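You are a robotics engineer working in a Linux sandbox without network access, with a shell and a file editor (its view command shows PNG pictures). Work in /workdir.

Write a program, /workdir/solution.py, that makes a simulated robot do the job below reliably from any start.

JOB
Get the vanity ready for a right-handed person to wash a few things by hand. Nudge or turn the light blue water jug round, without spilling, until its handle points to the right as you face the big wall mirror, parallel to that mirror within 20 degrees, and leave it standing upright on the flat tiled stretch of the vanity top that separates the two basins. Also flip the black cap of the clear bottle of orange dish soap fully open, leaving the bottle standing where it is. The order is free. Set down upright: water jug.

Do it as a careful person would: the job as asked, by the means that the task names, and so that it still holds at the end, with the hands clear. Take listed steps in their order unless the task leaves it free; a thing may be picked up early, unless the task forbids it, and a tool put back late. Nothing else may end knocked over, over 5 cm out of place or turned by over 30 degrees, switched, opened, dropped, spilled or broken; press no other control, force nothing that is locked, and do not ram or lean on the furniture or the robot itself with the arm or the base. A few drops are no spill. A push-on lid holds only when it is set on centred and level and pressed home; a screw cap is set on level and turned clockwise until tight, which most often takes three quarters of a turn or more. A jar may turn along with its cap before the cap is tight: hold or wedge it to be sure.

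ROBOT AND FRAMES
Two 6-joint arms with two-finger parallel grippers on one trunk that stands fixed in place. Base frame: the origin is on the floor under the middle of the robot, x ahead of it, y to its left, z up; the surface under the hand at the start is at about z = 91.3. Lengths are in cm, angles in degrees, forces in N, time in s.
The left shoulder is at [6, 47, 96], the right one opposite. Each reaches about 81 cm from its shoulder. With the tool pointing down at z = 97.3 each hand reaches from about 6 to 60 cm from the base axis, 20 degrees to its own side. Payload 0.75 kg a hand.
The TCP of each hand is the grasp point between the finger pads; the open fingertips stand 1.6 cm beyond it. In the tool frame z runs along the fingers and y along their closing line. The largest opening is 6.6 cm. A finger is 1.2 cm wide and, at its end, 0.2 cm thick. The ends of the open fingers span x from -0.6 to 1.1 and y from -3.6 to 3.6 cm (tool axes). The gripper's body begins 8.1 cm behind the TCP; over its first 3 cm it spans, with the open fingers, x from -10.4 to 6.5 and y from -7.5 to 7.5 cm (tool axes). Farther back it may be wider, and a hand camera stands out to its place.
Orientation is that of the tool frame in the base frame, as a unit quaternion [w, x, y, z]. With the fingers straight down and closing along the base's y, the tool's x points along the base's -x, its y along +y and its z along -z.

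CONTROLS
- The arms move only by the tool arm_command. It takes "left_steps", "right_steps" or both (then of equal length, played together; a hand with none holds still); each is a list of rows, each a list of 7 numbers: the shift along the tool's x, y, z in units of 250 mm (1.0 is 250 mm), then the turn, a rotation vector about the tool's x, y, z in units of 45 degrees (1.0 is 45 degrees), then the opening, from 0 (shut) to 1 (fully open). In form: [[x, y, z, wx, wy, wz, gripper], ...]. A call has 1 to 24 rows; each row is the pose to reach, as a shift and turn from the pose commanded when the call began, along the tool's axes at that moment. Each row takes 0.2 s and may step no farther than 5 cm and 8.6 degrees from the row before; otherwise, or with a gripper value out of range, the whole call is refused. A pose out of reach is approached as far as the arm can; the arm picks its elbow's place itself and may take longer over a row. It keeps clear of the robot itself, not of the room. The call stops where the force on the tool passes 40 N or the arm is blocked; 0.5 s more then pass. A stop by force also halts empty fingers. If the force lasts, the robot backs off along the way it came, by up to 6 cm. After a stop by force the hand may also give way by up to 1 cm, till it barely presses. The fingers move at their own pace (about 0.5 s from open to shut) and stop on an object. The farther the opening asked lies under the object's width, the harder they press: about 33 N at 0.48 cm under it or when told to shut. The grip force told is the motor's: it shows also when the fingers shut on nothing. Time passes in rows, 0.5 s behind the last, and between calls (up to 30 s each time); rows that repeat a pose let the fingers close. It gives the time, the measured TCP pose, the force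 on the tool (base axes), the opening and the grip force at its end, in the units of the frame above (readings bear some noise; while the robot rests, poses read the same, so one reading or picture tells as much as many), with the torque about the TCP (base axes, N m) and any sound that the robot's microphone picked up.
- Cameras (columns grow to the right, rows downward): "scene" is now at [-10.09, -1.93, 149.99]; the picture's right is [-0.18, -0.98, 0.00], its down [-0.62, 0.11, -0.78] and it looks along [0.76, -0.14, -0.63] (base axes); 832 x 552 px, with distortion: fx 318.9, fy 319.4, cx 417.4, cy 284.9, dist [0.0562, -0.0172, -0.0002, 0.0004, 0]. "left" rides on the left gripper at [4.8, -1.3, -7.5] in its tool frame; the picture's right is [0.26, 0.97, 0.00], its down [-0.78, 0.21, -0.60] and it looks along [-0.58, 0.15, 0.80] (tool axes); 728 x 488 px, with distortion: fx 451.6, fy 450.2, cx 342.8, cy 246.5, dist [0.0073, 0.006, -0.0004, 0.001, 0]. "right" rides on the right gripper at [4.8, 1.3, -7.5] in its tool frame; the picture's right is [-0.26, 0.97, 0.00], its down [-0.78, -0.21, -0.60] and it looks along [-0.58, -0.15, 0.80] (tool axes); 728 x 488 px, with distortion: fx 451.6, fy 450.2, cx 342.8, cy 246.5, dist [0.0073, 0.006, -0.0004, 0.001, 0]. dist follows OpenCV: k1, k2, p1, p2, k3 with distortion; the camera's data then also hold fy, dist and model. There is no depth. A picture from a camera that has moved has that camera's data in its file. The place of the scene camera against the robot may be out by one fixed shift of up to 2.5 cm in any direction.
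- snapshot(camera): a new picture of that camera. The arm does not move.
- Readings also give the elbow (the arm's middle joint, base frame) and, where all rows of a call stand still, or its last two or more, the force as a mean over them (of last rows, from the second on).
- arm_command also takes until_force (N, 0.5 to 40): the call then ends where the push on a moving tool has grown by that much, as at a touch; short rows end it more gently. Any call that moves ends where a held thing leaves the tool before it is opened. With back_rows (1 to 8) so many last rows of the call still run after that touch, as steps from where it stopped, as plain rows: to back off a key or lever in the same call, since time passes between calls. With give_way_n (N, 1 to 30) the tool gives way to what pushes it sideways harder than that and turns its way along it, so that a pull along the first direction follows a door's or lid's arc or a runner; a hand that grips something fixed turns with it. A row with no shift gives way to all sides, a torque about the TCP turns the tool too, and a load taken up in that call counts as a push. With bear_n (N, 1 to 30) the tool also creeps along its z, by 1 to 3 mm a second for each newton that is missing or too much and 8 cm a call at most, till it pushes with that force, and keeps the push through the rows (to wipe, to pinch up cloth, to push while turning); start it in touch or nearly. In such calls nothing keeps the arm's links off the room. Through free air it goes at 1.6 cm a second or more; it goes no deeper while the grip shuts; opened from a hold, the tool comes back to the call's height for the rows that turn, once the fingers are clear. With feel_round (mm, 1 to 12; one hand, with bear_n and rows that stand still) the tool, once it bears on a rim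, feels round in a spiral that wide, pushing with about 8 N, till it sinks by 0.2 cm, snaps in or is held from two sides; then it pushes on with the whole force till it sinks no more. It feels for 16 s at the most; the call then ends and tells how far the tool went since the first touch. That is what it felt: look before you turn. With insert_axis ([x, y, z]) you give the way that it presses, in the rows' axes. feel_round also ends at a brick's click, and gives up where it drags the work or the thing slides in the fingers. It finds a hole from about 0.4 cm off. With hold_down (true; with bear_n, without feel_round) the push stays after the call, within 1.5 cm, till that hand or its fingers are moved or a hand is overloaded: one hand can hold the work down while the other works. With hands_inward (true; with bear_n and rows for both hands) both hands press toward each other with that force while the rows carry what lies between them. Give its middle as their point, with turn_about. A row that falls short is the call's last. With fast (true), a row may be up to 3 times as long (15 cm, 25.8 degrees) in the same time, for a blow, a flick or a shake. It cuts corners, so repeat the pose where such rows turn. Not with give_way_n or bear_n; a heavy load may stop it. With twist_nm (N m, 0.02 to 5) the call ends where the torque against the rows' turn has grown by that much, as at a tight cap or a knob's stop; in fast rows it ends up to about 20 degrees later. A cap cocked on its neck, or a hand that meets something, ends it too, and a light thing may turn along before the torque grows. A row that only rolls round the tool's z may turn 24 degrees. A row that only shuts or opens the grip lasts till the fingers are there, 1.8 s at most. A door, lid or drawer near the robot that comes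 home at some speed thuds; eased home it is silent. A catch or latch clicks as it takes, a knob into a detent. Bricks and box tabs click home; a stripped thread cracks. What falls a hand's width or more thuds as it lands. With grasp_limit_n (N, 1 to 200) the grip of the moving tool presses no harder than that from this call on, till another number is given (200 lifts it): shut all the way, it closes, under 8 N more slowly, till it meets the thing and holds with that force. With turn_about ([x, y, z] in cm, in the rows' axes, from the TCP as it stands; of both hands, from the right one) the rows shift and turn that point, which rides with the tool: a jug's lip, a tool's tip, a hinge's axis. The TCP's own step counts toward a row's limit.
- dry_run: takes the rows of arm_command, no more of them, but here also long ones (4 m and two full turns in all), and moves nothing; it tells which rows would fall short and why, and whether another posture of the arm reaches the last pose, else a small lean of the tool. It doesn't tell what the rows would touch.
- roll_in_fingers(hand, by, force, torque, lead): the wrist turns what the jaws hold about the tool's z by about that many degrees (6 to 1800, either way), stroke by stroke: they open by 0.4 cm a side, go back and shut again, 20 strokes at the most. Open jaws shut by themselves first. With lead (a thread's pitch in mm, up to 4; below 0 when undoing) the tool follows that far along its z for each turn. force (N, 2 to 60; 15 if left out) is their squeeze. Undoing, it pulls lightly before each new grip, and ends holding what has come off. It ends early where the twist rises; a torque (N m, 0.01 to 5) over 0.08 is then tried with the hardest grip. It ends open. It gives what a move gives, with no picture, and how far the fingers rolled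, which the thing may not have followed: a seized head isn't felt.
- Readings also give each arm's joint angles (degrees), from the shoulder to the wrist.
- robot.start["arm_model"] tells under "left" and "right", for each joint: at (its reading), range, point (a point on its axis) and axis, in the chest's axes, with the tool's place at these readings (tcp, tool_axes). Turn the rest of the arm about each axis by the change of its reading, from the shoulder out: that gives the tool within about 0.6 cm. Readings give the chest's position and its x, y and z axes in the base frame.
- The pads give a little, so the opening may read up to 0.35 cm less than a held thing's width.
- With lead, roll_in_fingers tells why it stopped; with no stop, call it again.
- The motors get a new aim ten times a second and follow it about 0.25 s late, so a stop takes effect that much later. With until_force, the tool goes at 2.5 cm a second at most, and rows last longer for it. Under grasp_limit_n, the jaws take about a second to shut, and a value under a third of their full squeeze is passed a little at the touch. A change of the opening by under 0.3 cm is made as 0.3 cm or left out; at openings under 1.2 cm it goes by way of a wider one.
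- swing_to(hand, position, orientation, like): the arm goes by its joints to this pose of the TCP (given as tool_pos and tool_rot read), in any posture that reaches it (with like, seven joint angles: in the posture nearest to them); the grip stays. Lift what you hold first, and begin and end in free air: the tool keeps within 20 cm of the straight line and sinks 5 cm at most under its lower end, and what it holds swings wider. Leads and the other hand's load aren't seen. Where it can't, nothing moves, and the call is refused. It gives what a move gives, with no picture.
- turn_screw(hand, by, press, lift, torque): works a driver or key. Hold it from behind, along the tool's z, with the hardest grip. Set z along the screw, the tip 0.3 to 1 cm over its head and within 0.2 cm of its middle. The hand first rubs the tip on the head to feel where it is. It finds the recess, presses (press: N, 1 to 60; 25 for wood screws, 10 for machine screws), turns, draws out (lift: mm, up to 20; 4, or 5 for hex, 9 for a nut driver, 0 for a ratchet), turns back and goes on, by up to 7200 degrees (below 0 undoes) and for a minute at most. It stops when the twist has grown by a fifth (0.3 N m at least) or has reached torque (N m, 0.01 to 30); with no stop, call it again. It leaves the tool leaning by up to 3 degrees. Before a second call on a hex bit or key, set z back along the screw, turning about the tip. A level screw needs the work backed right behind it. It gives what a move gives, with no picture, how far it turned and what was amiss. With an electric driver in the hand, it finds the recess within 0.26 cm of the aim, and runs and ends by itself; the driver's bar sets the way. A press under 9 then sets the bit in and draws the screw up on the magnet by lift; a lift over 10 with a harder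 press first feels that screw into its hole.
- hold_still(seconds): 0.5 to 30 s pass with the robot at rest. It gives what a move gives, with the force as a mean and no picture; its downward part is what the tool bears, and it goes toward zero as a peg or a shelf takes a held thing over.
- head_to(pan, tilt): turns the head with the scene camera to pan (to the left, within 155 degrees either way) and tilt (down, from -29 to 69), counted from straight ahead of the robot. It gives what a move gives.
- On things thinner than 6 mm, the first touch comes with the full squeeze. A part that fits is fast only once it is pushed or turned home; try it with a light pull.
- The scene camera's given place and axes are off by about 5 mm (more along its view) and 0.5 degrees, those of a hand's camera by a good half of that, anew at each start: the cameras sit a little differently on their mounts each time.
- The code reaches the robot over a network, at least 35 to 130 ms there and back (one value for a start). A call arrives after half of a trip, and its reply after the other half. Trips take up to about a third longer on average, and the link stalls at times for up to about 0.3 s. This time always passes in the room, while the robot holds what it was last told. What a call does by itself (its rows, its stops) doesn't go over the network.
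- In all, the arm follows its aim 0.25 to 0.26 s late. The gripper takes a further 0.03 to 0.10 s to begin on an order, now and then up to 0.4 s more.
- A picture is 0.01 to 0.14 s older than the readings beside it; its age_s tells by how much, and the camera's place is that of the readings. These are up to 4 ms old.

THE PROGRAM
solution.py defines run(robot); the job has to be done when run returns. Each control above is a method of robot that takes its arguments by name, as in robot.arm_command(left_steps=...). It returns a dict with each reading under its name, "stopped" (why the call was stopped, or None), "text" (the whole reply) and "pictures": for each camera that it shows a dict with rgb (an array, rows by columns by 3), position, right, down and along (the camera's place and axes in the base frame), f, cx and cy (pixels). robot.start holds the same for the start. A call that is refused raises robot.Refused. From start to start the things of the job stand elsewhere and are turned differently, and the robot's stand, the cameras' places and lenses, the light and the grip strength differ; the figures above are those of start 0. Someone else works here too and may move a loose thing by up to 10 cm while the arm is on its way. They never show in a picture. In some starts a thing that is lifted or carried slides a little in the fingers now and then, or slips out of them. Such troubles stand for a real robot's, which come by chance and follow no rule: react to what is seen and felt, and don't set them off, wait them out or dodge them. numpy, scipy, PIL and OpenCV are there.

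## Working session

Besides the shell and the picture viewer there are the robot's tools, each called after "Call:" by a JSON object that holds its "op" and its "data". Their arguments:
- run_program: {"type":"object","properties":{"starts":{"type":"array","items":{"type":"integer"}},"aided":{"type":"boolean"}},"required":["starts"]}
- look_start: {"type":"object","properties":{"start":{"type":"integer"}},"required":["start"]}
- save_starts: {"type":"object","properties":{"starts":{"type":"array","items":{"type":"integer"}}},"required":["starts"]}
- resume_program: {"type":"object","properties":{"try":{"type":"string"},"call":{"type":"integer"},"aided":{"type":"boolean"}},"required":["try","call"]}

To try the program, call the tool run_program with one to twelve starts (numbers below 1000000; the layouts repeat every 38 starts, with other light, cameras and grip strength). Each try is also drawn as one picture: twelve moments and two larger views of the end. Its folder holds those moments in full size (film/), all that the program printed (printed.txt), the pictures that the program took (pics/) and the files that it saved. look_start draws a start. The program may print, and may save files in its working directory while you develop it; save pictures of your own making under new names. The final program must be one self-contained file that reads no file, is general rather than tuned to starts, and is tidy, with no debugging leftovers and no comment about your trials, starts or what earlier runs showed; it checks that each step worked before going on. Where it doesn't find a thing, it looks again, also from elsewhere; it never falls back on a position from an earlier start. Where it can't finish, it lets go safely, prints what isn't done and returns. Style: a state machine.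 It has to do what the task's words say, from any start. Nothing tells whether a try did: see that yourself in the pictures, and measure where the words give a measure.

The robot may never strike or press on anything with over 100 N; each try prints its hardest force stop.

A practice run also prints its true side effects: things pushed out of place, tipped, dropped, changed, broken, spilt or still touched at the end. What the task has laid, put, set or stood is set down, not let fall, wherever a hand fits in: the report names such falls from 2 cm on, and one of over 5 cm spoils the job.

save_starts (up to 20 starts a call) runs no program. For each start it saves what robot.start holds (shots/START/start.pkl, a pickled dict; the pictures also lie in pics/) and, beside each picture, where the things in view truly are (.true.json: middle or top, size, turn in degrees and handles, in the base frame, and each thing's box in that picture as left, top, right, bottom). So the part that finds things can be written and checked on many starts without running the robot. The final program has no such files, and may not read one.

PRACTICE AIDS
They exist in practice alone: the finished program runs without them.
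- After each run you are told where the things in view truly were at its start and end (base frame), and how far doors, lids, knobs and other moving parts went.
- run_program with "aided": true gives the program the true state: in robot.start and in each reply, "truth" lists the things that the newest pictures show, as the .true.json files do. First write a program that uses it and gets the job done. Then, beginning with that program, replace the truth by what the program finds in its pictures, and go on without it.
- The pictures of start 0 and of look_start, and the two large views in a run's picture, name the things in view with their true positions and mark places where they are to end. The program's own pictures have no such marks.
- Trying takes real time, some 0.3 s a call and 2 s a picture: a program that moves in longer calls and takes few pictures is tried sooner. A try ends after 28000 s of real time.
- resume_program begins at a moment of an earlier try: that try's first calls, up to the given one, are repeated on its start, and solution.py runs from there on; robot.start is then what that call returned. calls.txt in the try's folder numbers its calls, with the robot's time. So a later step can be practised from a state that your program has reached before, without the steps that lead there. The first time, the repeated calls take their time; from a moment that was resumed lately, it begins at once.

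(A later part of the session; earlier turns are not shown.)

```bash
cd /workdir; ls; ls runs | tail -12; wc -l src/*.py; cat dev/build.sh; cat dev/w.py; cat dev/x3.py
```

```text
dev
pics
runs
shots
solution.py
src
start0
view
018_start12
018_start14
018_start2
018_start23
018_start24
018_start37
019_start0
020_start32
021_start0
021_start14
021_start23
021_start37
  102 src/a_geom.py
  146 src/b_view.py
   63 src/c2_hand.py
  158 src/c_things.py
   93 src/d2_moves.py
  183 src/d_arm.py
  256 src/e_job.py
 1001 total
#!/bin/bash
cd /workdir/src; cat a_geom.py b_view.py c_things.py c2_hand.py d_arm.py d2_moves.py e_job.py > /workdir/dev/sol.py
cp /workdir/dev/sol.py /workdir/solution.py
for f in "$@"; do cat /workdir/dev/$f >> /workdir/solution.py; done


# ---- development wrapper
import pickle as _pk
np.set_printoptions(precision=2, suppress=True, linewidth=200)
_L = []; _T = {}; _F = []; _S = {'t': 0, 'f': 0}
def _truth():
    j, b, l = (_T.get(k) for k in ('water jug', 'dish soap bottle', 'dish soap bottle lid'))
    return ' '.join([f"J{j['centre']} y{j['yaw']} t{j['tilt']}" if j else '', f"B{b['centre']} y{b['yaw']} t{b['tilt']}" if b else '', f"L{l.get('now')}" if l else ''])
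class _Robot:
    def __init__(s, r): s.r = r; s.start = r.start; s.Refused = r.Refused
    def __getattr__(s, n):
        def call(**k):
            rep = getattr(s.r, n)(**k)
            for t in rep.get('truth') or []: _T[t['name']] = t
            _S['t'] = rep.get('time_s', _S['t'])
            if n == 'arm_command':
                side = [a for a in k if a.endswith('_steps')][0][:-6]; _S['f'] = max(_S['f'], np.linalg.norm(rep[side + '_wrist_force']))
                if 'sound' in rep['text'].lower() or 'heard' in rep['text'].lower(): print('   SOUND', [l for l in rep['text'].splitlines() if 'sound' in l.lower() or 'heard' in l.lower()])
            _L.append((_S.get('state'), n, {a: b for a, b in rep.items() if a != 'text'}))
            return rep
        return call
_fo = fit_outline
def fit_outline(*a):
    r = _fo(*a); _F.append(r); return r
_be = bearing
def bearing(*a):
    r = _be(*a); print('   bearing plain %.2f at %.0f' % r); return r
def _wrapf(name):
    f = globals()[name]
    def g(*a, **k):
        _F.clear(); r = f(*a, **k)
        if _F:
            b = max(_F, key=lambda f: (f[1] - .35) * f[2])
            print('  ', name, b[0], 'share %.2f' % b[1], [(round(f[0][6]), round((f[1] - .35) * f[2])) for f in _F] if len(_F) > 1 else '', '|', _truth())
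        else: print('  ', name, r)
        _L.append((_S.get('state'), name, (a[0].position, a[0].axes, list(_F), a[1:])))
        return r
    globals()[name] = g
for _n in ('find_jug', 'find_cap', 'find_bottle', 'find_hinge'): _wrapf(_n)
def _wraps(name):
    f = getattr(Job, name)
    def g(self):
        _S['state'] = name; _S['f'] = 0
        if name != 'choose': print('%s t=%.0f call %d' % (name, _S['t'], sum(1 for l in _L if not l[1].startswith('find_'))))
        if name == 'grip_jug': k = self.stroke; print('   stroke', f'turn {k.turn:.0f} slide {k.slide[:2]} lean {k.lean} hold {wrap(k.hold-self.handle):.0f} side {k.side}')
        try: return f(self)
        finally:
            if _S['f'] > 25: print('   force %.0f' % _S['f'])
    setattr(Job, name, g)
for _s in State:
    if _s is not State.END: _wraps(_s.name.lower())
_grip = Arm.grip
def _g(self, o):
    w = _grip(self, o)
    if o < 6: print('   grip', o, '->', w, 'at', self.pose()[0])
    return w
Arm.grip = _g
_place = Arm.place
def _p(self, corner, target, frame, tol):
    n = len(_L); _place(self, corner, target, frame, tol); p, f = self.pose()
    print('   place', len(_L) - n, 'moves, miss', p + f @ corner - target, 'askew %.1f' % np.linalg.norm(rotation_vector(f.T @ frame)))
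Arm.place = _p
def run(robot):
    try: Job(_Robot(robot)).run()
    finally:
        print('end t=%.0f' % _S['t']); _pk.dump(_L, open('log.pkl', 'wb'))
import sys as _sys, io as _io
class _Quiet:
    """Full log to a file; only lines with RESULT or from the program reach the reply."""
    def __init__(s): s.f = open('full.txt', 'w'); s.o = _sys.stdout; s.b = ''
    def write(s, t):
        s.f.write(t); s.f.flush(); s.b += t
        while '\n' in s.b:
            l, s.b = s.b.split('\n', 1)
            if l[:1].isupper() or l.startswith('end'): s.o.write(l + '\n')
    def flush(s): s.o.flush()
_sys.stdout = _Quiet()

# ---- experiment: the cap alone
_init=Job.__init__
def _i(s,r): _init(s,r); s.parts=s.parts[1:]
Job.__init__=_i; Job.review=lambda s: State.END
_follow=Arm.follow
def _f(s,poses,free=False):
    _follow(s,poses,free)
    if len(poses)>12: print('   moved',len(poses),_truth()[-44:])
Arm.follow=_f
```

```bash
cd /workdir; cat src/a_geom.py src/b_view.py
```

```text
"""Turn the water jug's handle to the right and flip the soap bottle's cap open.

The left hand takes the jug by its rim and turns it where it stands. The right
hand slips a fingertip between the cap's collar and the lid's tab, twists the
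lid out of its catch and pushes it over. Every step is checked in pictures.

Lengths are in cm and angles in degrees; places are in the base frame.
"""
import enum
import itertools
import math

import cv2
import numpy as np
from scipy import ndimage as ndi
from scipy.optimize import least_squares

UP = np.array([0.0, 0.0, 1.0])
COUNTER = 91.3

# The gripper, in the tool frame.
OPENING = 6.6
HALF_OPEN = 3.2
TIP_LOW = np.array([-0.25, 0.0, 1.6])    # fingertip corner away from the camera
TIP_HIGH = np.array([0.8, 0.0, 1.6])     # fingertip corner on the camera's side
WRIST = np.array([0.0, 0.0, -20.0])

# The jug, from the middle of its rim, with the handle along x.
JUG_HEIGHT, JUG_RIM, JUG_FOOT = 14.1, 5.45, 4.7
JUG_HANDLE = [(5.0, -2.8), (8.9, -3.3), (8.9, -10.0), (4.8, -11.0)]

# The cap, from the middle of its collar's top, with the hinge along x.
CAP_HEIGHT = 19.0
HINGE = np.array([1.25, 0.0, 0.1])
LID_AJAR, LID_OPEN = 15.0, 150.0
LID_ANGLES = (0, 30, 60, 90, 120, 150)

MAX_STRETCH = 59.3      # from the shoulder to the wrist
STRAIGHT_ELBOW = 24.0   # the least angle that the elbow is asked to take
WRIST_SEEDS = np.array([[0, 50, -140], [0, 50, 0], [0, 50, 140], [110, 35, -30]])
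MAX_TRIES = 8


class Trouble(Exception):
    """A step did not go as it should."""


# ---------------------------------------------------------------- geometry

def unit(v):
    return np.asarray(v, float) / np.linalg.norm(v)


def wrap(degrees):
    return (degrees + 180.0) % 360.0 - 180.0


def toward(heading):
    return np.array([math.cos(math.radians(heading)), math.sin(math.radians(heading)), 0.0])


def heading_of(v):
    return math.degrees(math.atan2(v[1], v[0]))


def rotation(vector):
    """The matrix of a rotation vector in degrees."""
    return cv2.Rodrigues(np.radians(np.asarray(vector, float)))[0]


def rotation_vector(matrix):
    return np.degrees(cv2.Rodrigues(matrix)[0].ravel())


def orthonormal(columns):
    u, _, v = np.linalg.svd(np.array(columns, float).T)
    return u @ v


def tool_frame(heading, lean, roll=0.0):
    """Fingers down, leaned toward the heading, then rolled about their own axis."""
    return (rotation(heading * UP) @ rotation([0, -lean, 0])
            @ np.diag([-1.0, 1.0, -1.0]) @ rotation(roll * UP))


def between(start, end, step, turn):
    """Poses from behind start up to end, at most step and turn apart."""
    shift, spin = end[0] - start[0], rotation_vector(start[1].T @ end[1])
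    n = max(1, math.ceil(np.linalg.norm(shift) / step), math.ceil(np.linalg.norm(spin) / turn))
    return [(start[0] + shift * k / n, start[1] @ rotation(spin * k / n)) for k in range(1, n + 1)]


def circle(radius, z, n=40):
    a = np.arange(n) * 2 * np.pi / n
    return np.c_[radius * np.cos(a), radius * np.sin(a), np.full(n, float(z))]


def grid(xs, ys, z):
    x, y = np.meshgrid(xs, ys, indexing='ij')
    return np.stack([x, y, np.full(x.shape, float(z))], -1)


# ---------------------------------------------------------------- pictures

class View:
    """A picture with its camera, as brightness and as blue-green tint."""

    def __init__(self, picture):
        self.position = np.array(picture['position'], float)
        self.axes = orthonormal([picture['right'], picture['down'], picture['along']])
        self.focal = np.array([picture['f'], picture.get('fy', picture['f'])])
        self.centre = np.array([picture['cx'], picture['cy']])
        self.dist = np.array(picture.get('dist', [0] * 5), float)
        rgb = picture['rgb'].astype('float32')
        self.light = ndi.gaussian_filter(np.log(rgb.mean(2) + 15), 0.8)
        self.tint = np.log(cv2.GaussianBlur(rgb, (0, 0), 1.2) + 20) @ np.float32([-1, 1.3, -0.3])
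        self.usable = np.ones(self.light.shape, 'uint8')

    def project(self, points):
        local = (np.asarray(points, float) - self.position) @ self.axes
        depth = np.maximum(local[..., 2], 0.1)
        x, y = local[..., 0] / depth, local[..., 1] / depth
        k1, k2, p1, p2, k3 = self.dist
        r2 = np.minimum(x * x + y * y, 3.0)
        k = 1 + r2 * (k1 + r2 * (k2 + r2 * k3))
        bent = [x * k + 2 * p1 * x * y + p2 * (r2 + 2 * x * x),
                y * k + 2 * p2 * x * y + p1 * (r2 + 2 * y * y)]
        return np.stack(bent, -1) * self.focal + self.centre

    def ray(self, pixel):
        flat = (np.asarray(pixel, float) - self.centre) / self.focal
        x, y = cv2.undistortPoints(flat.reshape(1, 1, 2), np.eye(3), self.dist).ravel()
        return self.axes @ [x, y, 1.0]

    def shows(self, pixels):
        return ndi.map_coordinates(self.usable, [pixels[..., 1], pixels[..., 0]], order=0) > 0

    def mask(self, parts, margin=0):
        """The pixels that these convex bodies cover."""
        return filled([self.project(part) for part in parts], self.light.shape, margin)


def filled(pixel_sets, shape, margin=0):
    mask = np.zeros(shape, 'uint8')
    for pixels in pixel_sets:
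        cv2.fillConvexPoly(mask, cv2.convexHull(pixels.round().astype('int32')), 1)
    return cv2.dilate(mask, disc(margin))


def disc(radius):
    return cv2.getStructuringElement(cv2.MORPH_ELLIPSE, (2 * radius + 1, 2 * radius + 1))


def sample(image, pixels):
    return ndi.map_coordinates(image, [pixels[..., 1], pixels[..., 0]], order=1, mode='nearest')


def contrast(view, image, places, inner, outer):
    """For each place, how much higher the image is at the outer points than at the inner."""
    means, seen = [], True
    for offsets in (outer, inner):
        pixels = view.project(places[..., None, :] + offsets)
        shown = view.shows(pixels)
        means.append((sample(image, pixels) * shown).sum(-1) / np.maximum(shown.sum(-1), 1))
        seen = seen & (shown.mean(-1) > 0.25)
    return (means[0] - means[1]) * seen


def best_of(score, places):
    index = np.unravel_index(score.argmax(), score.shape)
    return score[index], places[index]


def find_edges(image, pixels, normals, reach):
    """The steepest rise along each normal within reach: where it is and how high."""
    offsets = np.arange(-reach - 1, reach + 1.01, 0.25)
    values = sample(image, pixels[:, None] + offsets[:, None] * normals[:, None])
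    rise, offsets = values[:, 8:] - values[:, :-8], offsets[4:-4]
    best = (rise * np.exp(-0.5 * (offsets / (1.5 * reach)) ** 2)).argmax(1)
    return pixels + offsets[best, None] * normals, rise[np.arange(len(pixels)), best]


def outline(view, parts):
    """Points on the joint silhouette of convex bodies, as mixes of their corners, and normals."""
    corners = [view.project(part) for part in parts]
    hulls = [cv2.convexHull(c.astype('float32'), returnPoints=False).ravel() for c in corners]
    shapes = [c[h].astype('float32') for c, h in zip(corners, hulls)]
    firsts = np.cumsum([0] + [len(part) for part in parts])
    mixes, normals = [], []
    for k, (pixels, hull) in enumerate(zip(corners, hulls)):
        others = shapes[:k] + shapes[k + 1:]
        for i, j in zip(hull, np.roll(hull, -1)):
            side = pixels[j] - pixels[i]
            normal = np.array([side[1], -side[0]]) / max(np.linalg.norm(side), 1e-9)
            n = int(np.clip(np.linalg.norm(side) / 3, 1, 30))
            for t in (np.arange(n) + 0.5) / n:
                point = tuple(float(v) for v in pixels[i] + t * side)
                if all(cv2.pointPolygonTest(other, point, True) < -2 for other in others):
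                    mix = np.zeros(firsts[-1])
                    mix[firsts[k] + i], mix[firsts[k] + j] = 1 - t, t
                    mixes.append(mix)
                    normals.append(normal * np.sign(normal @ (pixels[i] - pixels.mean(0))))
    return np.array(mixes), np.array(normals)


def fit_outline(view, image, model, guess, spread, reaches, step, slack):
    """Fit a model's silhouette to edges where the image rises outward by about step.

    Gives the model's parameters, the share of its outline on such edges, and that outline's length.
    """
    guess = x = np.array(guess, float)
    for reach in reaches:
        parts = model(x)
        mixes, normals = outline(view, parts)
        pixels = view.project(mixes @ np.vstack(parts))
        edges, rise = find_edges(image, pixels, normals, reach)
        shown = view.shows(pixels) & view.shows(edges)
        weight = np.clip(rise / step - 0.3, 0, 1) * shown

        def misses(x):
            return ((view.project(mixes @ np.vstack(model(x))) - edges) * normals).sum(1)

        def residuals(x):
            miss, scale = weight * misses(x), max(slack / 2, reach / 5)
            return np.r_[np.sign(miss) * scale * np.sqrt(np.log1p((miss / scale) ** 2)),
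                         (x - guess) / spread]

        x = least_squares(residuals, x, x_scale=spread, max_nfev=25).x
    on_edge = (np.abs(misses(x)) < slack) & (weight > 0.3)
    length = max(shown.sum(), 0.35 * len(shown))
    return x, on_edge.sum() / length, length


def bearing(view, image, body, centre, points):
    """How plainly (up to 1) a part sticks out of a round body, and in which heading."""
    headings = np.arange(-180.0, 180.0, 2.0)
    pixels = view.project(np.array([points @ rotation(h * UP).T for h in headings]) + centre)
    covered = view.mask(body, 1)
    shown = view.shows(pixels) & (sample(covered.astype('float32'), pixels) < 0.5)
    if not shown.any() or not covered.any():
        return 0.0, 0.0
    values = sample(image, pixels)
    inside, outside = np.median(image[covered > 0]), np.median(values[shown])
    likeness = np.clip(2 * (values - outside) / (inside - outside + 1e-9) - 1, -1, 1)
    score = ndi.gaussian_filter1d((likeness * shown).mean(1), 1.0, mode='wrap')
    return score.max(), headings[score.argmax()]
```

```bash
cd /workdir; cat src/c_things.py src/c2_hand.py
```

```text
# ---------------------------------------------------------------- the things in pictures

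def jug_body(x):
    """The jug's body for its rim's middle and two angles of tilt."""
    body = np.vstack([circle(JUG_RIM, 0), circle(JUG_FOOT, -JUG_HEIGHT)])
    return [body @ rotation([x[3], x[4], 0]).T + x[:3]]


def find_jug(view, near=None, reach=12.0):
    """The middle of the jug's rim, or None. Without near, all of the counter is searched."""
    if near is None:
        places = grid(np.arange(15, 80, 1.5), np.arange(-40, 60, 1.5), COUNTER + JUG_HEIGHT)
    else:
        places = near + grid(*[np.linspace(-reach, reach, 33)] * 2, 0)
    inner = np.vstack([circle(JUG_RIM - 0.7, 0, 24), circle(JUG_FOOT - 0.7, -10, 12)])
    outer = np.vstack([circle(JUG_RIM + 1.0, 0, 24), circle(JUG_FOOT + 2.5, -JUG_HEIGHT, 12)])
    bluish = np.maximum(view.tint, np.percentile(view.tint, 35))
    score, place = best_of(contrast(view, -bluish, places, inner, outer), places)
    if score < 0.025:
        return None
    per_cm = view.focal[0] / np.linalg.norm(place - view.position)
    reaches = [max(2, round(per_cm * cm)) for cm in (1.5, 0.8, 0.4, 0.2)]
    x, share, _ = fit_outline(view, -bluish, jug_body, [*place, 0, 0], [5, 5, 0.5, 1, 1],
                              reaches, 0.04, max(1.5, 0.12 * per_cm))
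    return x[:3] if share > 0.5 else None


def find_handle(*sights):
    """The handle's heading from the (view, rim) that shows it best, or None."""
    bar = np.vstack([np.linspace(a, b, 8) for a, b in zip(JUG_HANDLE, JUG_HANDLE[1:])])
    points = np.array([[r, side, z] for r, z in bar for side in (-0.4, 0, 0.4)])
    plain, heading = max(bearing(view, view.tint, jug_body([*rim, 0, 0]), rim, points)
                         for view, rim in sights)
    return heading if plain > 0.12 else None


def find_bottle(view):
    """The place of the cap of the upright bottle with orange soap, or None."""
    def upright(sideways, heights):
        return [across * s + UP * (h - CAP_HEIGHT) for s in sideways for h in heights]

    places = grid(np.arange(20, 85, 0.5), np.arange(-75, 25, 0.5), COUNTER + CAP_HEIGHT)
    across = toward(-100)
    orange = contrast(view, view.tint, places, upright((-1.5, 0, 1.5), (1, 2.5, 4, 6, 8, 10)),
                      upright((-6, 6), (1, 4, 8)) + upright((-2, 0, 2), (-5, -3.5, 15)))
    black = contrast(view, view.light, places, upright((-0.7, 0, 0.7), (18, 18.7, 19.4)),
                     upright((-3, 3), (17.5, 18.5, 19.5)) + upright((-1, 1), (15, 22)))
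    score, place = best_of(np.clip(orange, 0, 0.4) * np.clip(black, 0, 1.2), places)
    return place if score > 0.04 else None


def cap_parts(view, x):
    """Collar, lid and tab for the cap's place, two angles of tilt, heading and lid angle.

    Seen steeply, the collar's glossy side is bright, and only its top counts.
    """
    steep = unit(view.position - x[:3])[2] > 0.8
    collar = np.vstack([circle(1.45, -0.1 if steep else -1.76), circle(1.45, -0.07), circle(1.38, 0)])
    lid = np.vstack([circle(1.05, 0.05), circle(1.05, 0.64), circle(0.9, 0.79)])
    tab = np.array(list(itertools.product((-1.53, -0.8), (-0.41, 0.41), (0.44, 0.68))))
    swing = rotation([0, x[6], 0])
    frame = rotation([x[3], x[4], 0]) @ rotation(x[5] * UP)
    parts = [collar] + [(part - HINGE) @ swing.T + HINGE for part in (lid, tab)]
    return [part @ frame.T + x[:3] for part in parts]


def scan_cap(view, near, heading, lid, reach):
    """The place within reach of near where the picture is most like the dark cap, and how like."""
    light = np.where(view.usable, view.light, np.median(view.light[view.usable > 0]) - 0.3)
    light = light.astype('float32')
    rows, columns = np.indices(light.shape)
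    distance = np.linalg.norm(near - view.position)
    middle = view.project(near)
    far = np.hypot(columns - middle[0], rows - middle[1]) > view.focal[0] * reach / distance
    best = (-1.0, near)
    for shift in np.linspace(-1, 1, 7) * min(reach, 0.3 * distance):
        place = near + shift * unit(near - view.position)
        parts = cap_parts(view, [*place, 0, 0, heading, lid])
        shapes = [view.project(part) - middle for part in parts]
        half = int(min(max(np.abs(shape).max() for shape in shapes), 250) * 1.2) + 6
        body = filled([shape + half for shape in shapes], (2 * half + 1, 2 * half + 1))
        band = disc(max(2, round(0.25 * view.focal[0] / (distance + shift))))
        around, border = cv2.dilate(body, band) - body, body - cv2.erode(body, band)
        kernel = around / around.sum() - (border / border.sum() + body / body.sum()) / 2
        score = cv2.filter2D(light, -1, kernel.astype('float32'), borderType=cv2.BORDER_REPLICATE)
        score[far] = -1.0
        row, column = np.unravel_index(score.argmax(), score.shape)
        if score[row, column] > best[0]:
            depth = (place - view.position) @ view.axes[:, 2]
            best = (score[row, column], view.position + depth * view.ray((column, row)))
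    return best


def find_cap(view, near, hinge, lids, reach):
    """The cap's place and its lid's angle, or None. The fit starts from each of lids in turn."""
    fits = []
    for lid in lids:
        likeness, place = scan_cap(view, near, hinge, lid, reach)
        if likeness > 0.2:
            fits.append(fit_outline(view, view.light, lambda x: cap_parts(view, x),
                                    [*place, 0, 0, hinge, lid], [2, 2, 2, 1.5, 1.5, 5, 10],
                                    (12, 6, 3, 2), 0.25, 1.2))
    fits = [fit for fit in fits if fit[1] > 0.5]
    if not fits:
        return None
    x = max(fits, key=lambda fit: (fit[1] - 0.35) * fit[2])[0]
    return x[:3], x[6]


def find_hinge(view, cap):
    """The heading from the shut lid's tab to its hinge, told by the tab's two glossy edges, or None."""
    headings = np.arange(-180.0, 180.0)
    lines = grid(np.linspace(-1.36, -1.08, 10), np.outer((-1, 1), (0.28, 0.41, 0.54)).ravel(), 0.6)
    pixels = view.project(np.array([lines @ rotation(h * UP).T for h in headings]) + cap)
    inner, edge, outer = sample(view.light, pixels).mean(1).reshape(-1, 2, 3).T
    gloss = ndi.maximum_filter1d(edge - np.maximum(inner, outer), 3, mode='wrap')
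    plain, heading = best_of(np.sqrt(np.clip(gloss + 0.02, 0, 0.4).prod(0)), headings)
    return heading if plain > 0.09 else None


class Counter:
    """The vanity top as a map, with the heading that faces the mirror."""

    CELL = 0.5

    def __init__(self, view):
        self.places = grid(np.arange(10, 90, self.CELL), np.arange(-50, 60, self.CELL), COUNTER)
        pixels = view.project(self.places)
        self.shown = view.shows(pixels)
        self.light, self.tint = sample(view.light, pixels), sample(view.tint, pixels)

    def facing(self):
        """The heading square to the long lines of the tiles, the front edge and the mirror."""
        slope = np.array(np.gradient(ndi.gaussian_filter(self.light, 1.0)))[:, self.shown]

        def sharpness(heading):
            ahead = toward(heading)
            line = (self.places[self.shown] @ ahead / self.CELL).round().astype(int)
            return (np.bincount(line - line.min(), ahead[:2] @ slope) ** 2).sum()

        return max(np.arange(-44.0, 45.0), key=sharpness)

    def room(self, view, rim):
        """Shifts of the jug, and for each its distance from what is not flat tile."""
        light, tint = ndi.median_filter(self.light, 5), ndi.median_filter(self.tint, 5)
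        tint = tint - np.median(tint[self.shown])
        sight = rim - JUG_HEIGHT * UP - view.position
        shifts = self.places - view.position - sight * (COUNTER - view.position[2]) / sight[2]
        body = view.mask(jug_body([*rim, 0, 0]), 2).astype('float32')
        jug = (sample(body, view.project(self.places)) > 0.5) | (tint > 0.05)
        shaded = ndi.binary_dilation(jug, disc(5)) | (np.linalg.norm(shifts, axis=-1) < 10)
        cloth = (tint < -0.05) | (light < np.median(light[self.shown]) - 0.7)
        uneven = ndi.gaussian_gradient_magnitude(light, 1.0) / self.CELL > 0.08
        patches = ndi.label(ndi.binary_opening((cloth & ~jug) | (uneven & ~shaded), disc(1)))[0]
        taken = (patches > 0) & (np.bincount(patches.ravel())[patches] * self.CELL ** 2 > 10)
        return shifts, ndi.distance_transform_edt(~taken & self.shown) * self.CELL


class HandCamera:
    """A hand's camera. Where it truly sits is told by where the fingertips show."""

    def __init__(self, picture, tool, width):
        view = View(picture)
        self.position = tool[1].T @ (view.position - tool[0])
        self.axes = tool[1].T @ view.axes
        self.certainty = 0.0
        self.view(picture, tool, width)

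    def view(self, picture, tool, width):
        """The picture as taken at this pose of the tool, with the fingers masked."""
        view, (place, frame) = View(picture), tool
        view.position, view.axes = place + frame @ self.position, frame @ self.axes
        if self.certainty < 0.9 and width > OPENING - 0.2:
            self.calibrate(view, place, frame, width)
            view.position = place + frame @ self.position
        fingers = [np.array([[x + dx * back, side * (width / 2 + y + dy * back), TIP_LOW[2] - back]
                             for back in (0, 6) for y, dy in ((0, 0.05), (0.2, 0.42))
                             for x, dx in ((TIP_LOW[0], -0.37), (TIP_HIGH[0], 0.22))])
                   for side in (-1, 1)]
        view.usable = 1 - view.mask([finger @ frame.T + place for finger in fingers], 6)
        return view

    def calibrate(self, view, place, frame, width):
        """Find the shift that lays the fingers' ends and lower edges on those in the picture."""
        points, normals = [], []
        for side in (-1, 1):
            low, high = (corner + [0, side * width / 2, 0] for corner in (TIP_LOW, TIP_HIGH))
            for along, span, outward in (([-0.368, 0.104 * side, -1], (0.2, 3), [-1, 0, 0]),
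                                         (high - low, (0.15, 0.8), [0, 0, 1])):
                line = (low + np.outer(np.linspace(*span, 16), along)) @ frame.T + place
                pixels, beside = view.project(line), view.project(line + 0.1 * frame @ outward)
                normal = unit((pixels[-1] - pixels[0])[::-1] * [1, -1])
                points.append(line)
                normals += [normal * np.sign(normal @ (beside[0] - pixels[0]))] * 16
        points, normals = np.vstack(points), np.array(normals)
        shifts = np.mgrid[-1:1.01:0.06, -1:1.01:0.06, -1:1.01:0.2].reshape(3, -1).T @ view.axes.T
        pixels = view.project(points - shifts[:, None])
        down, right = np.gradient(ndi.gaussian_filter(view.light, 2.0))
        rise = sample(right, pixels) * normals[:, 0] + sample(down, pixels) * normals[:, 1]
        shift = shifts[np.minimum(rise, 0.12).mean(1).argmax()]
        for reach in (5, 3, 2):
            edges, rise = find_edges(view.light, view.project(points - shift), normals, reach)

            def misses(shift):
                miss = ((view.project(points - shift) - edges) * normals).sum(1)
                return np.clip(rise / 0.3, 0, 1) * miss

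            shift = least_squares(misses, shift, loss='soft_l1', f_scale=0.5).x
        certainty = ((np.abs(misses(shift)) < 1.2) & (rise > 0.1)).mean()
        if certainty > max(self.certainty, 0.6):
            self.position, self.certainty = self.position + frame.T @ shift, certainty

    def pose_at(self, position, frame):
        """The tool pose that puts the camera here."""
        return position - frame @ self.position, frame

    def pose_facing(self, target, distance, frame):
        """The tool pose from which the camera looks straight at the target."""
        return self.pose_at(target - distance * frame @ self.axes[:, 2], frame)
```

```bash
cd /workdir; cat src/d_arm.py src/d2_moves.py
```

```text
# ---------------------------------------------------------------- the arms

class Arm:
    """One arm. Its joints come to rest short of their aims, so motions lead them by that lag."""

    def __init__(self, robot, side):
        self.robot, self.side = robot, side
        model = robot.start['arm_model'][side]
        chest, origin = np.array(robot.start['chest axes']).T, robot.start['chest position']
        self.moving = [i for i, axis in enumerate(model['axis']) if np.linalg.norm(axis) > 0.5]
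        self.home = np.array(model['at'], float)[self.moving]
        self.limits = np.array(model['range'], float)[self.moving].T
        self.limits[0, 2] = STRAIGHT_ELBOW
        self.pivots = np.array(model['point'])[self.moving] @ chest.T + origin
        self.axes = [unit(chest @ model['axis'][i]) for i in self.moving]
        self.home_pose = chest @ model['tcp'] + origin, chest @ orthonormal(model['tool_axes'])
        self.shoulder = self.pivots[1]
        self.lag = {1: np.array([-0.1, -0.3, -0.45, -0.3, -0.1, -0.1]),
                    -1: np.array([0.1, 1.8, 0.65, 0.1, 0.5, 0.1])}
        self.opening = OPENING
        self.note(robot.start)
        self.aim = self.pose()
        self.camera = HandCamera(robot.start['pictures'][side], self.home_pose, self.width)

    def note(self, reply):
        self.joints = np.array(reply[self.side + '_joint angles'], float)[self.moving]
        self.width = reply[self.side + '_grip_width']

    def forward(self, joints):
        """The tool's pose at these joint angles, and how it changes with them."""
        frame, shift, axes, pivots = np.eye(3), np.zeros(3), [], []
        for axis, pivot, change in zip(self.axes, self.pivots, joints - self.home):
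            axes.append(frame @ axis)
            pivots.append(frame @ pivot + shift)
            frame = frame @ rotation(axis * change)
            shift = pivots[-1] - frame @ pivot
        place = frame @ self.home_pose[0] + shift
        jacobian = np.vstack([np.radians(np.cross(axes, place - pivots)).T, np.transpose(axes)])
        return (place, frame @ self.home_pose[1]), jacobian

    def pose(self, joints=None):
        return self.forward(self.joints if joints is None else joints)[0]

    def inverse(self, pose, joints):
        """The joint angles near these that come closest to the pose, and whether they reach it."""
        weight = np.array([1, 1, 1, 0.3, 0.3, 0.3])
        for _ in range(40):
            (place, frame), jacobian = self.forward(joints)
            error = np.r_[pose[0] - place, rotation_vector(pose[1] @ frame.T)] * weight
            if np.linalg.norm(error) < 0.005:
                return joints, True
            jacobian = jacobian * weight[:, None]
            step = jacobian.T @ np.linalg.solve(jacobian @ jacobian.T + 1e-4 * np.eye(6), error)
            joints = np.clip(joints + step * min(1, 15 / np.abs(step).max()), *self.limits)
        return joints, False

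    def stretch(self, pose):
        """How far the wrist is from the shoulder."""
        return np.linalg.norm(pose[0] + pose[1] @ WRIST - self.shoulder)

    def eased(self, pose):
        """The pose, leaned outward about the TCP as far as it takes to be within reach."""
        across = np.cross(toward(heading_of(pose[0] - self.shoulder)), UP)
        for lean in range(0, 60, 3):
            leaned = pose[0], rotation(across * lean) @ pose[1]
            if self.stretch(leaned) < MAX_STRETCH - 1:
                break
        return leaned

    def posture(self, poses, bend=14):
        """Joint angles for the first pose from which all can be passed with a bent wrist, or None."""
        if max(self.stretch(pose) for pose in poses) > MAX_STRETCH:
            return None
        waist = heading_of(poses[0][0] - self.shoulder)
        for wrist in sorted(WRIST_SEEDS, key=lambda wrist: np.abs(wrist - self.joints[3:]).sum()):
            path = [np.array([waist, 0.0, 90.0, *wrist])]
            for pose in poses:
                joints, reached = self.inverse(pose, path[-1])
                margin = np.minimum(joints - self.limits[0], self.limits[1] - joints).min()
                if not reached or margin < 5 or joints[4] < bend:
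                    break
                path.append(joints)
            else:
                return path[1]
        return None

    def command(self, poses):
        """Send the tool through these poses, one row each. Trouble if the robot stops."""
        for first in range(0, len(poses), 24):
            place, frame = self.aim
            part = poses[first:first + 24]
            rows = [[*(frame.T @ (p - place) / 25), *(rotation_vector(frame.T @ f) / 45),
                     self.opening / OPENING] for p, f in part]
            reply = self.robot.arm_command(**{self.side + '_steps': np.array(rows).tolist()})
            self.note(reply)
            self.aim = self.pose() if reply['stopped'] else part[-1]
            if reply['stopped']:
                raise Trouble('the %s arm stopped: %s' % (self.side, reply['stopped']))

    def drive(self, path, free=False):
        """Bring the joints themselves along this path. In free air their lag is measured anew."""
        start = self.joints
        passed, way = start.copy(), np.zeros(6, int)
        aims = self.inverse(self.aim, start)[0].copy()
        rows = [self.aim]
        for wanted in path:
            for j, change in enumerate(wanted - passed):
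                if abs(change) > 0.08 or change * way[j] > 0:
                    way[j], passed[j] = np.sign(change), wanted[j]
                    aims[j] = wanted[j] - self.lag[way[j]][j]
            rows += between(rows[-1], self.pose(aims), 4.8, 8.3)
        self.command(rows[1:] + rows[-1:])
        for j in np.flatnonzero(way) if free else ():
            miss = self.joints[j] - aims[j] - self.lag[way[j]][j]
            if (self.joints[j] - start[j]) * way[j] > 0.15 or miss * way[j] < 0:
                self.lag[way[j]][j] += 0.5 * np.clip(miss, -1, 1)

    def follow(self, poses, free=False):
        """Bring the tool through these poses."""
        path = [self.joints]
        for pose in poses:
            path.append(self.inverse(pose, path[-1])[0])
        self.drive(path[1:], free)

    def glide(self, pose, step=2.0, free=True):
        """Move in a straight line."""
        self.follow(between(self.pose(), pose, step, 5.0), free)

    def travel(self, joints):
        """Move by the joints through free air, with the shoulder raising the way to an arch."""
        start, first, last = self.joints, self.pose()[0], self.pose(joints)[0]
        n = max(2, math.ceil(np.abs(joints - start).max() / 6.5),
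                math.ceil(np.linalg.norm(last - first) / 3))
        path = []
        for share in np.arange(1, n + 1) / n:
            path.append(start + (joints - start) * share)
            (place, _), jacobian = self.forward(path[-1])
            arch = first[2] + (last - first)[2] * share + min(n / 3, 3) * math.sin(math.pi * share)
            path[-1][1] += max(0, arch - place[2]) / jacobian[2, 1]
        self.drive(path)

    def reach(self, poses):
        """Travel to the first of these poses that the arm can take."""
        for pose in poses:
            joints = self.posture([pose])
            if joints is not None:
                return self.travel(joints)
        raise Trouble('the %s arm cannot reach that far' % self.side)

    def place(self, corner, target, frame, tolerance):
        """Bring a point of the tool to the target, in as many small moves as it takes."""
        for _ in range(6):
            place, now = self.pose()
            askew = np.linalg.norm(rotation_vector(now.T @ frame))
            if np.abs(place + now @ corner - target).max() < tolerance and askew < 3:
                return
            wanted = frame if askew > 1.5 else now
            self.glide((target - wanted @ corner, wanted), step=0.7)

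    def grip(self, opening):
        """Set the fingers and give the width at which they come to rest."""
        self.opening = opening
        self.command([self.aim] * 5)
        return self.width

    def release(self):
        if self.opening == 0:
            self.grip(OPENING)

    def go_home(self):
        self.opening = OPENING
        self.travel(self.home)

    def retreat(self):
        """Draw the fingers back along themselves and up."""
        place, frame = self.pose()
        self.follow([self.eased((place + k * 0.7 * (UP - frame[:, 2]), frame)) for k in range(1, 7)])

    def look(self):
        picture = self.robot.snapshot(camera=self.side)['pictures'][self.side]
        return self.camera.view(picture, self.pose(), self.width)


# ---------------------------------------------------------------- the motions

class Stroke:
    """A slide and then a turn of the jug, held by its wall at the heading `hold` from its axis."""

    PAD = np.array([0.2, 0.0, -1.2])     # the point of the tool that comes just under the rim

    def __init__(self, hold, side, lean, slide, turn):
        self.hold, self.side, self.lean, self.slide, self.turn = hold, side, lean, slide, turn

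    def pose(self, rim, hold):
        frame = tool_frame(hold + self.side, self.lean)
        return rim + (JUG_RIM - 0.25) * toward(hold) - 0.3 * UP - frame @ self.PAD, frame

    def approach(self, arm, rim):
        return [arm.eased(self.pose(rim + height * UP, self.hold)) for height in range(7, 0, -1)
                ] + [self.pose(rim, self.hold)]

    def poses(self, rim, step=0.6, turn=4.5):
        slides = np.linspace(0, 1, 2 + int(np.linalg.norm(self.slide) / step))
        turns = np.linspace(0, self.turn, 2 + int(abs(self.turn) / turn))
        return ([self.pose(rim + k * self.slide, self.hold) for k in slides]
                + [self.pose(rim + self.slide, self.hold + angle) for angle in turns])

    def posture(self, arm, rim):
        poses = self.poses(rim, 5, 20)
        if max(arm.stretch(pose) for pose in poses) > MAX_STRETCH - 1:
            return None
        return arm.posture(self.approach(arm, rim)[:1] + poses)


class TipMove:
    """A move of the lower fingertip, held flat and pointing at the lid's hinge, more or less."""

    LEANS = SKEWS = ()
    TIP = None      # the point of the tool that the move guides

    def __init__(self, hinge, lid, skew, lean):
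        self.lid, self.back, self.ahead = lid, toward(hinge), toward(hinge + skew)
        self.frame = tool_frame(hinge + skew, lean, 90)

    @classmethod
    def plan(cls, arm, cap, hinge, lid):
        """The first such move that the arm can make, and the joint angles to begin it with."""
        for lean, skew in itertools.product(cls.LEANS, cls.SKEWS):
            move = cls(hinge, lid, skew, lean)
            poses = move.poses(cap)
            waiting = poses[0][0] - 3 * move.ahead + 2 * UP, move.frame
            joints = arm.posture([waiting] + poses[::4] + poses[-1:], 20)
            if joints is not None:
                return move, joints
        raise Trouble('the lid is out of reach')

    def pose(self, tip, twist=0):
        frame = self.frame @ rotation(twist * UP)
        return tip - frame @ self.TIP, frame

    def through(self, poses, step):
        return poses[:1] + [pose for a, b in zip(poses, poses[1:]) for pose in between(a, b, step, 5)]


class Pry(TipMove):
    """The tip goes into the gap under the tab and twists there, with one edge on the collar.

    It is pushed a little too far and then lowered: should it meet the tab's front,
    the bottle leans away and swings back as soon as the tip is level with the gap.
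    """

    LEANS, SKEWS = (89, 85), (4, 8, 12, 0, 16, -4, 20, -10, 25, -20)
    TIP = TIP_LOW - [0, HALF_OPEN / 2 + 0.2, 0]

    def poses(self, cap):
        left = np.cross(UP, self.ahead)
        edge = cap + (-1.3 * self.back @ left - 0.62) * left
        return self.through([self.pose(edge + along * self.ahead + height * UP, twist)
                             for along, height, twist in ((-2.1, 0.38, 0), (-0.7, 0.38, 0),
                                                          (-0.7, -0.35, 0), (-0.7, -0.35, 60),
                                                          (-0.6, 0.7, 60), (-2.6, 0.9, 60))], 0.15)


class Push(TipMove):
    """The tip goes in under the raised lid and round its hinge, a little past its stop."""

    LEANS, SKEWS = (72, 76, 68), (15, 20, 25, 30, 35, -20, -30, -40)
    TIP = (TIP_LOW + TIP_HIGH) / 2 - [0, HALF_OPEN / 2 + 0.1, 0]

    def poses(self, cap):
        hinge = cap + HINGE[0] * self.back + HINGE[2] * UP
        arc = [hinge + 1.85 * rotation(np.cross(UP, self.back) * angle) @ -self.back
               for angle in np.linspace(max(12, self.lid - 45), LID_OPEN + 10, 12)]
        front = cap - 2.4 * self.ahead + (arc[0] - cap)[2] * UP
        away = arc[-1] + 1.5 * UP - 0.7 * self.ahead
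        return self.through([self.pose(tip) for tip in [front, *arc, away]], 0.35)
```

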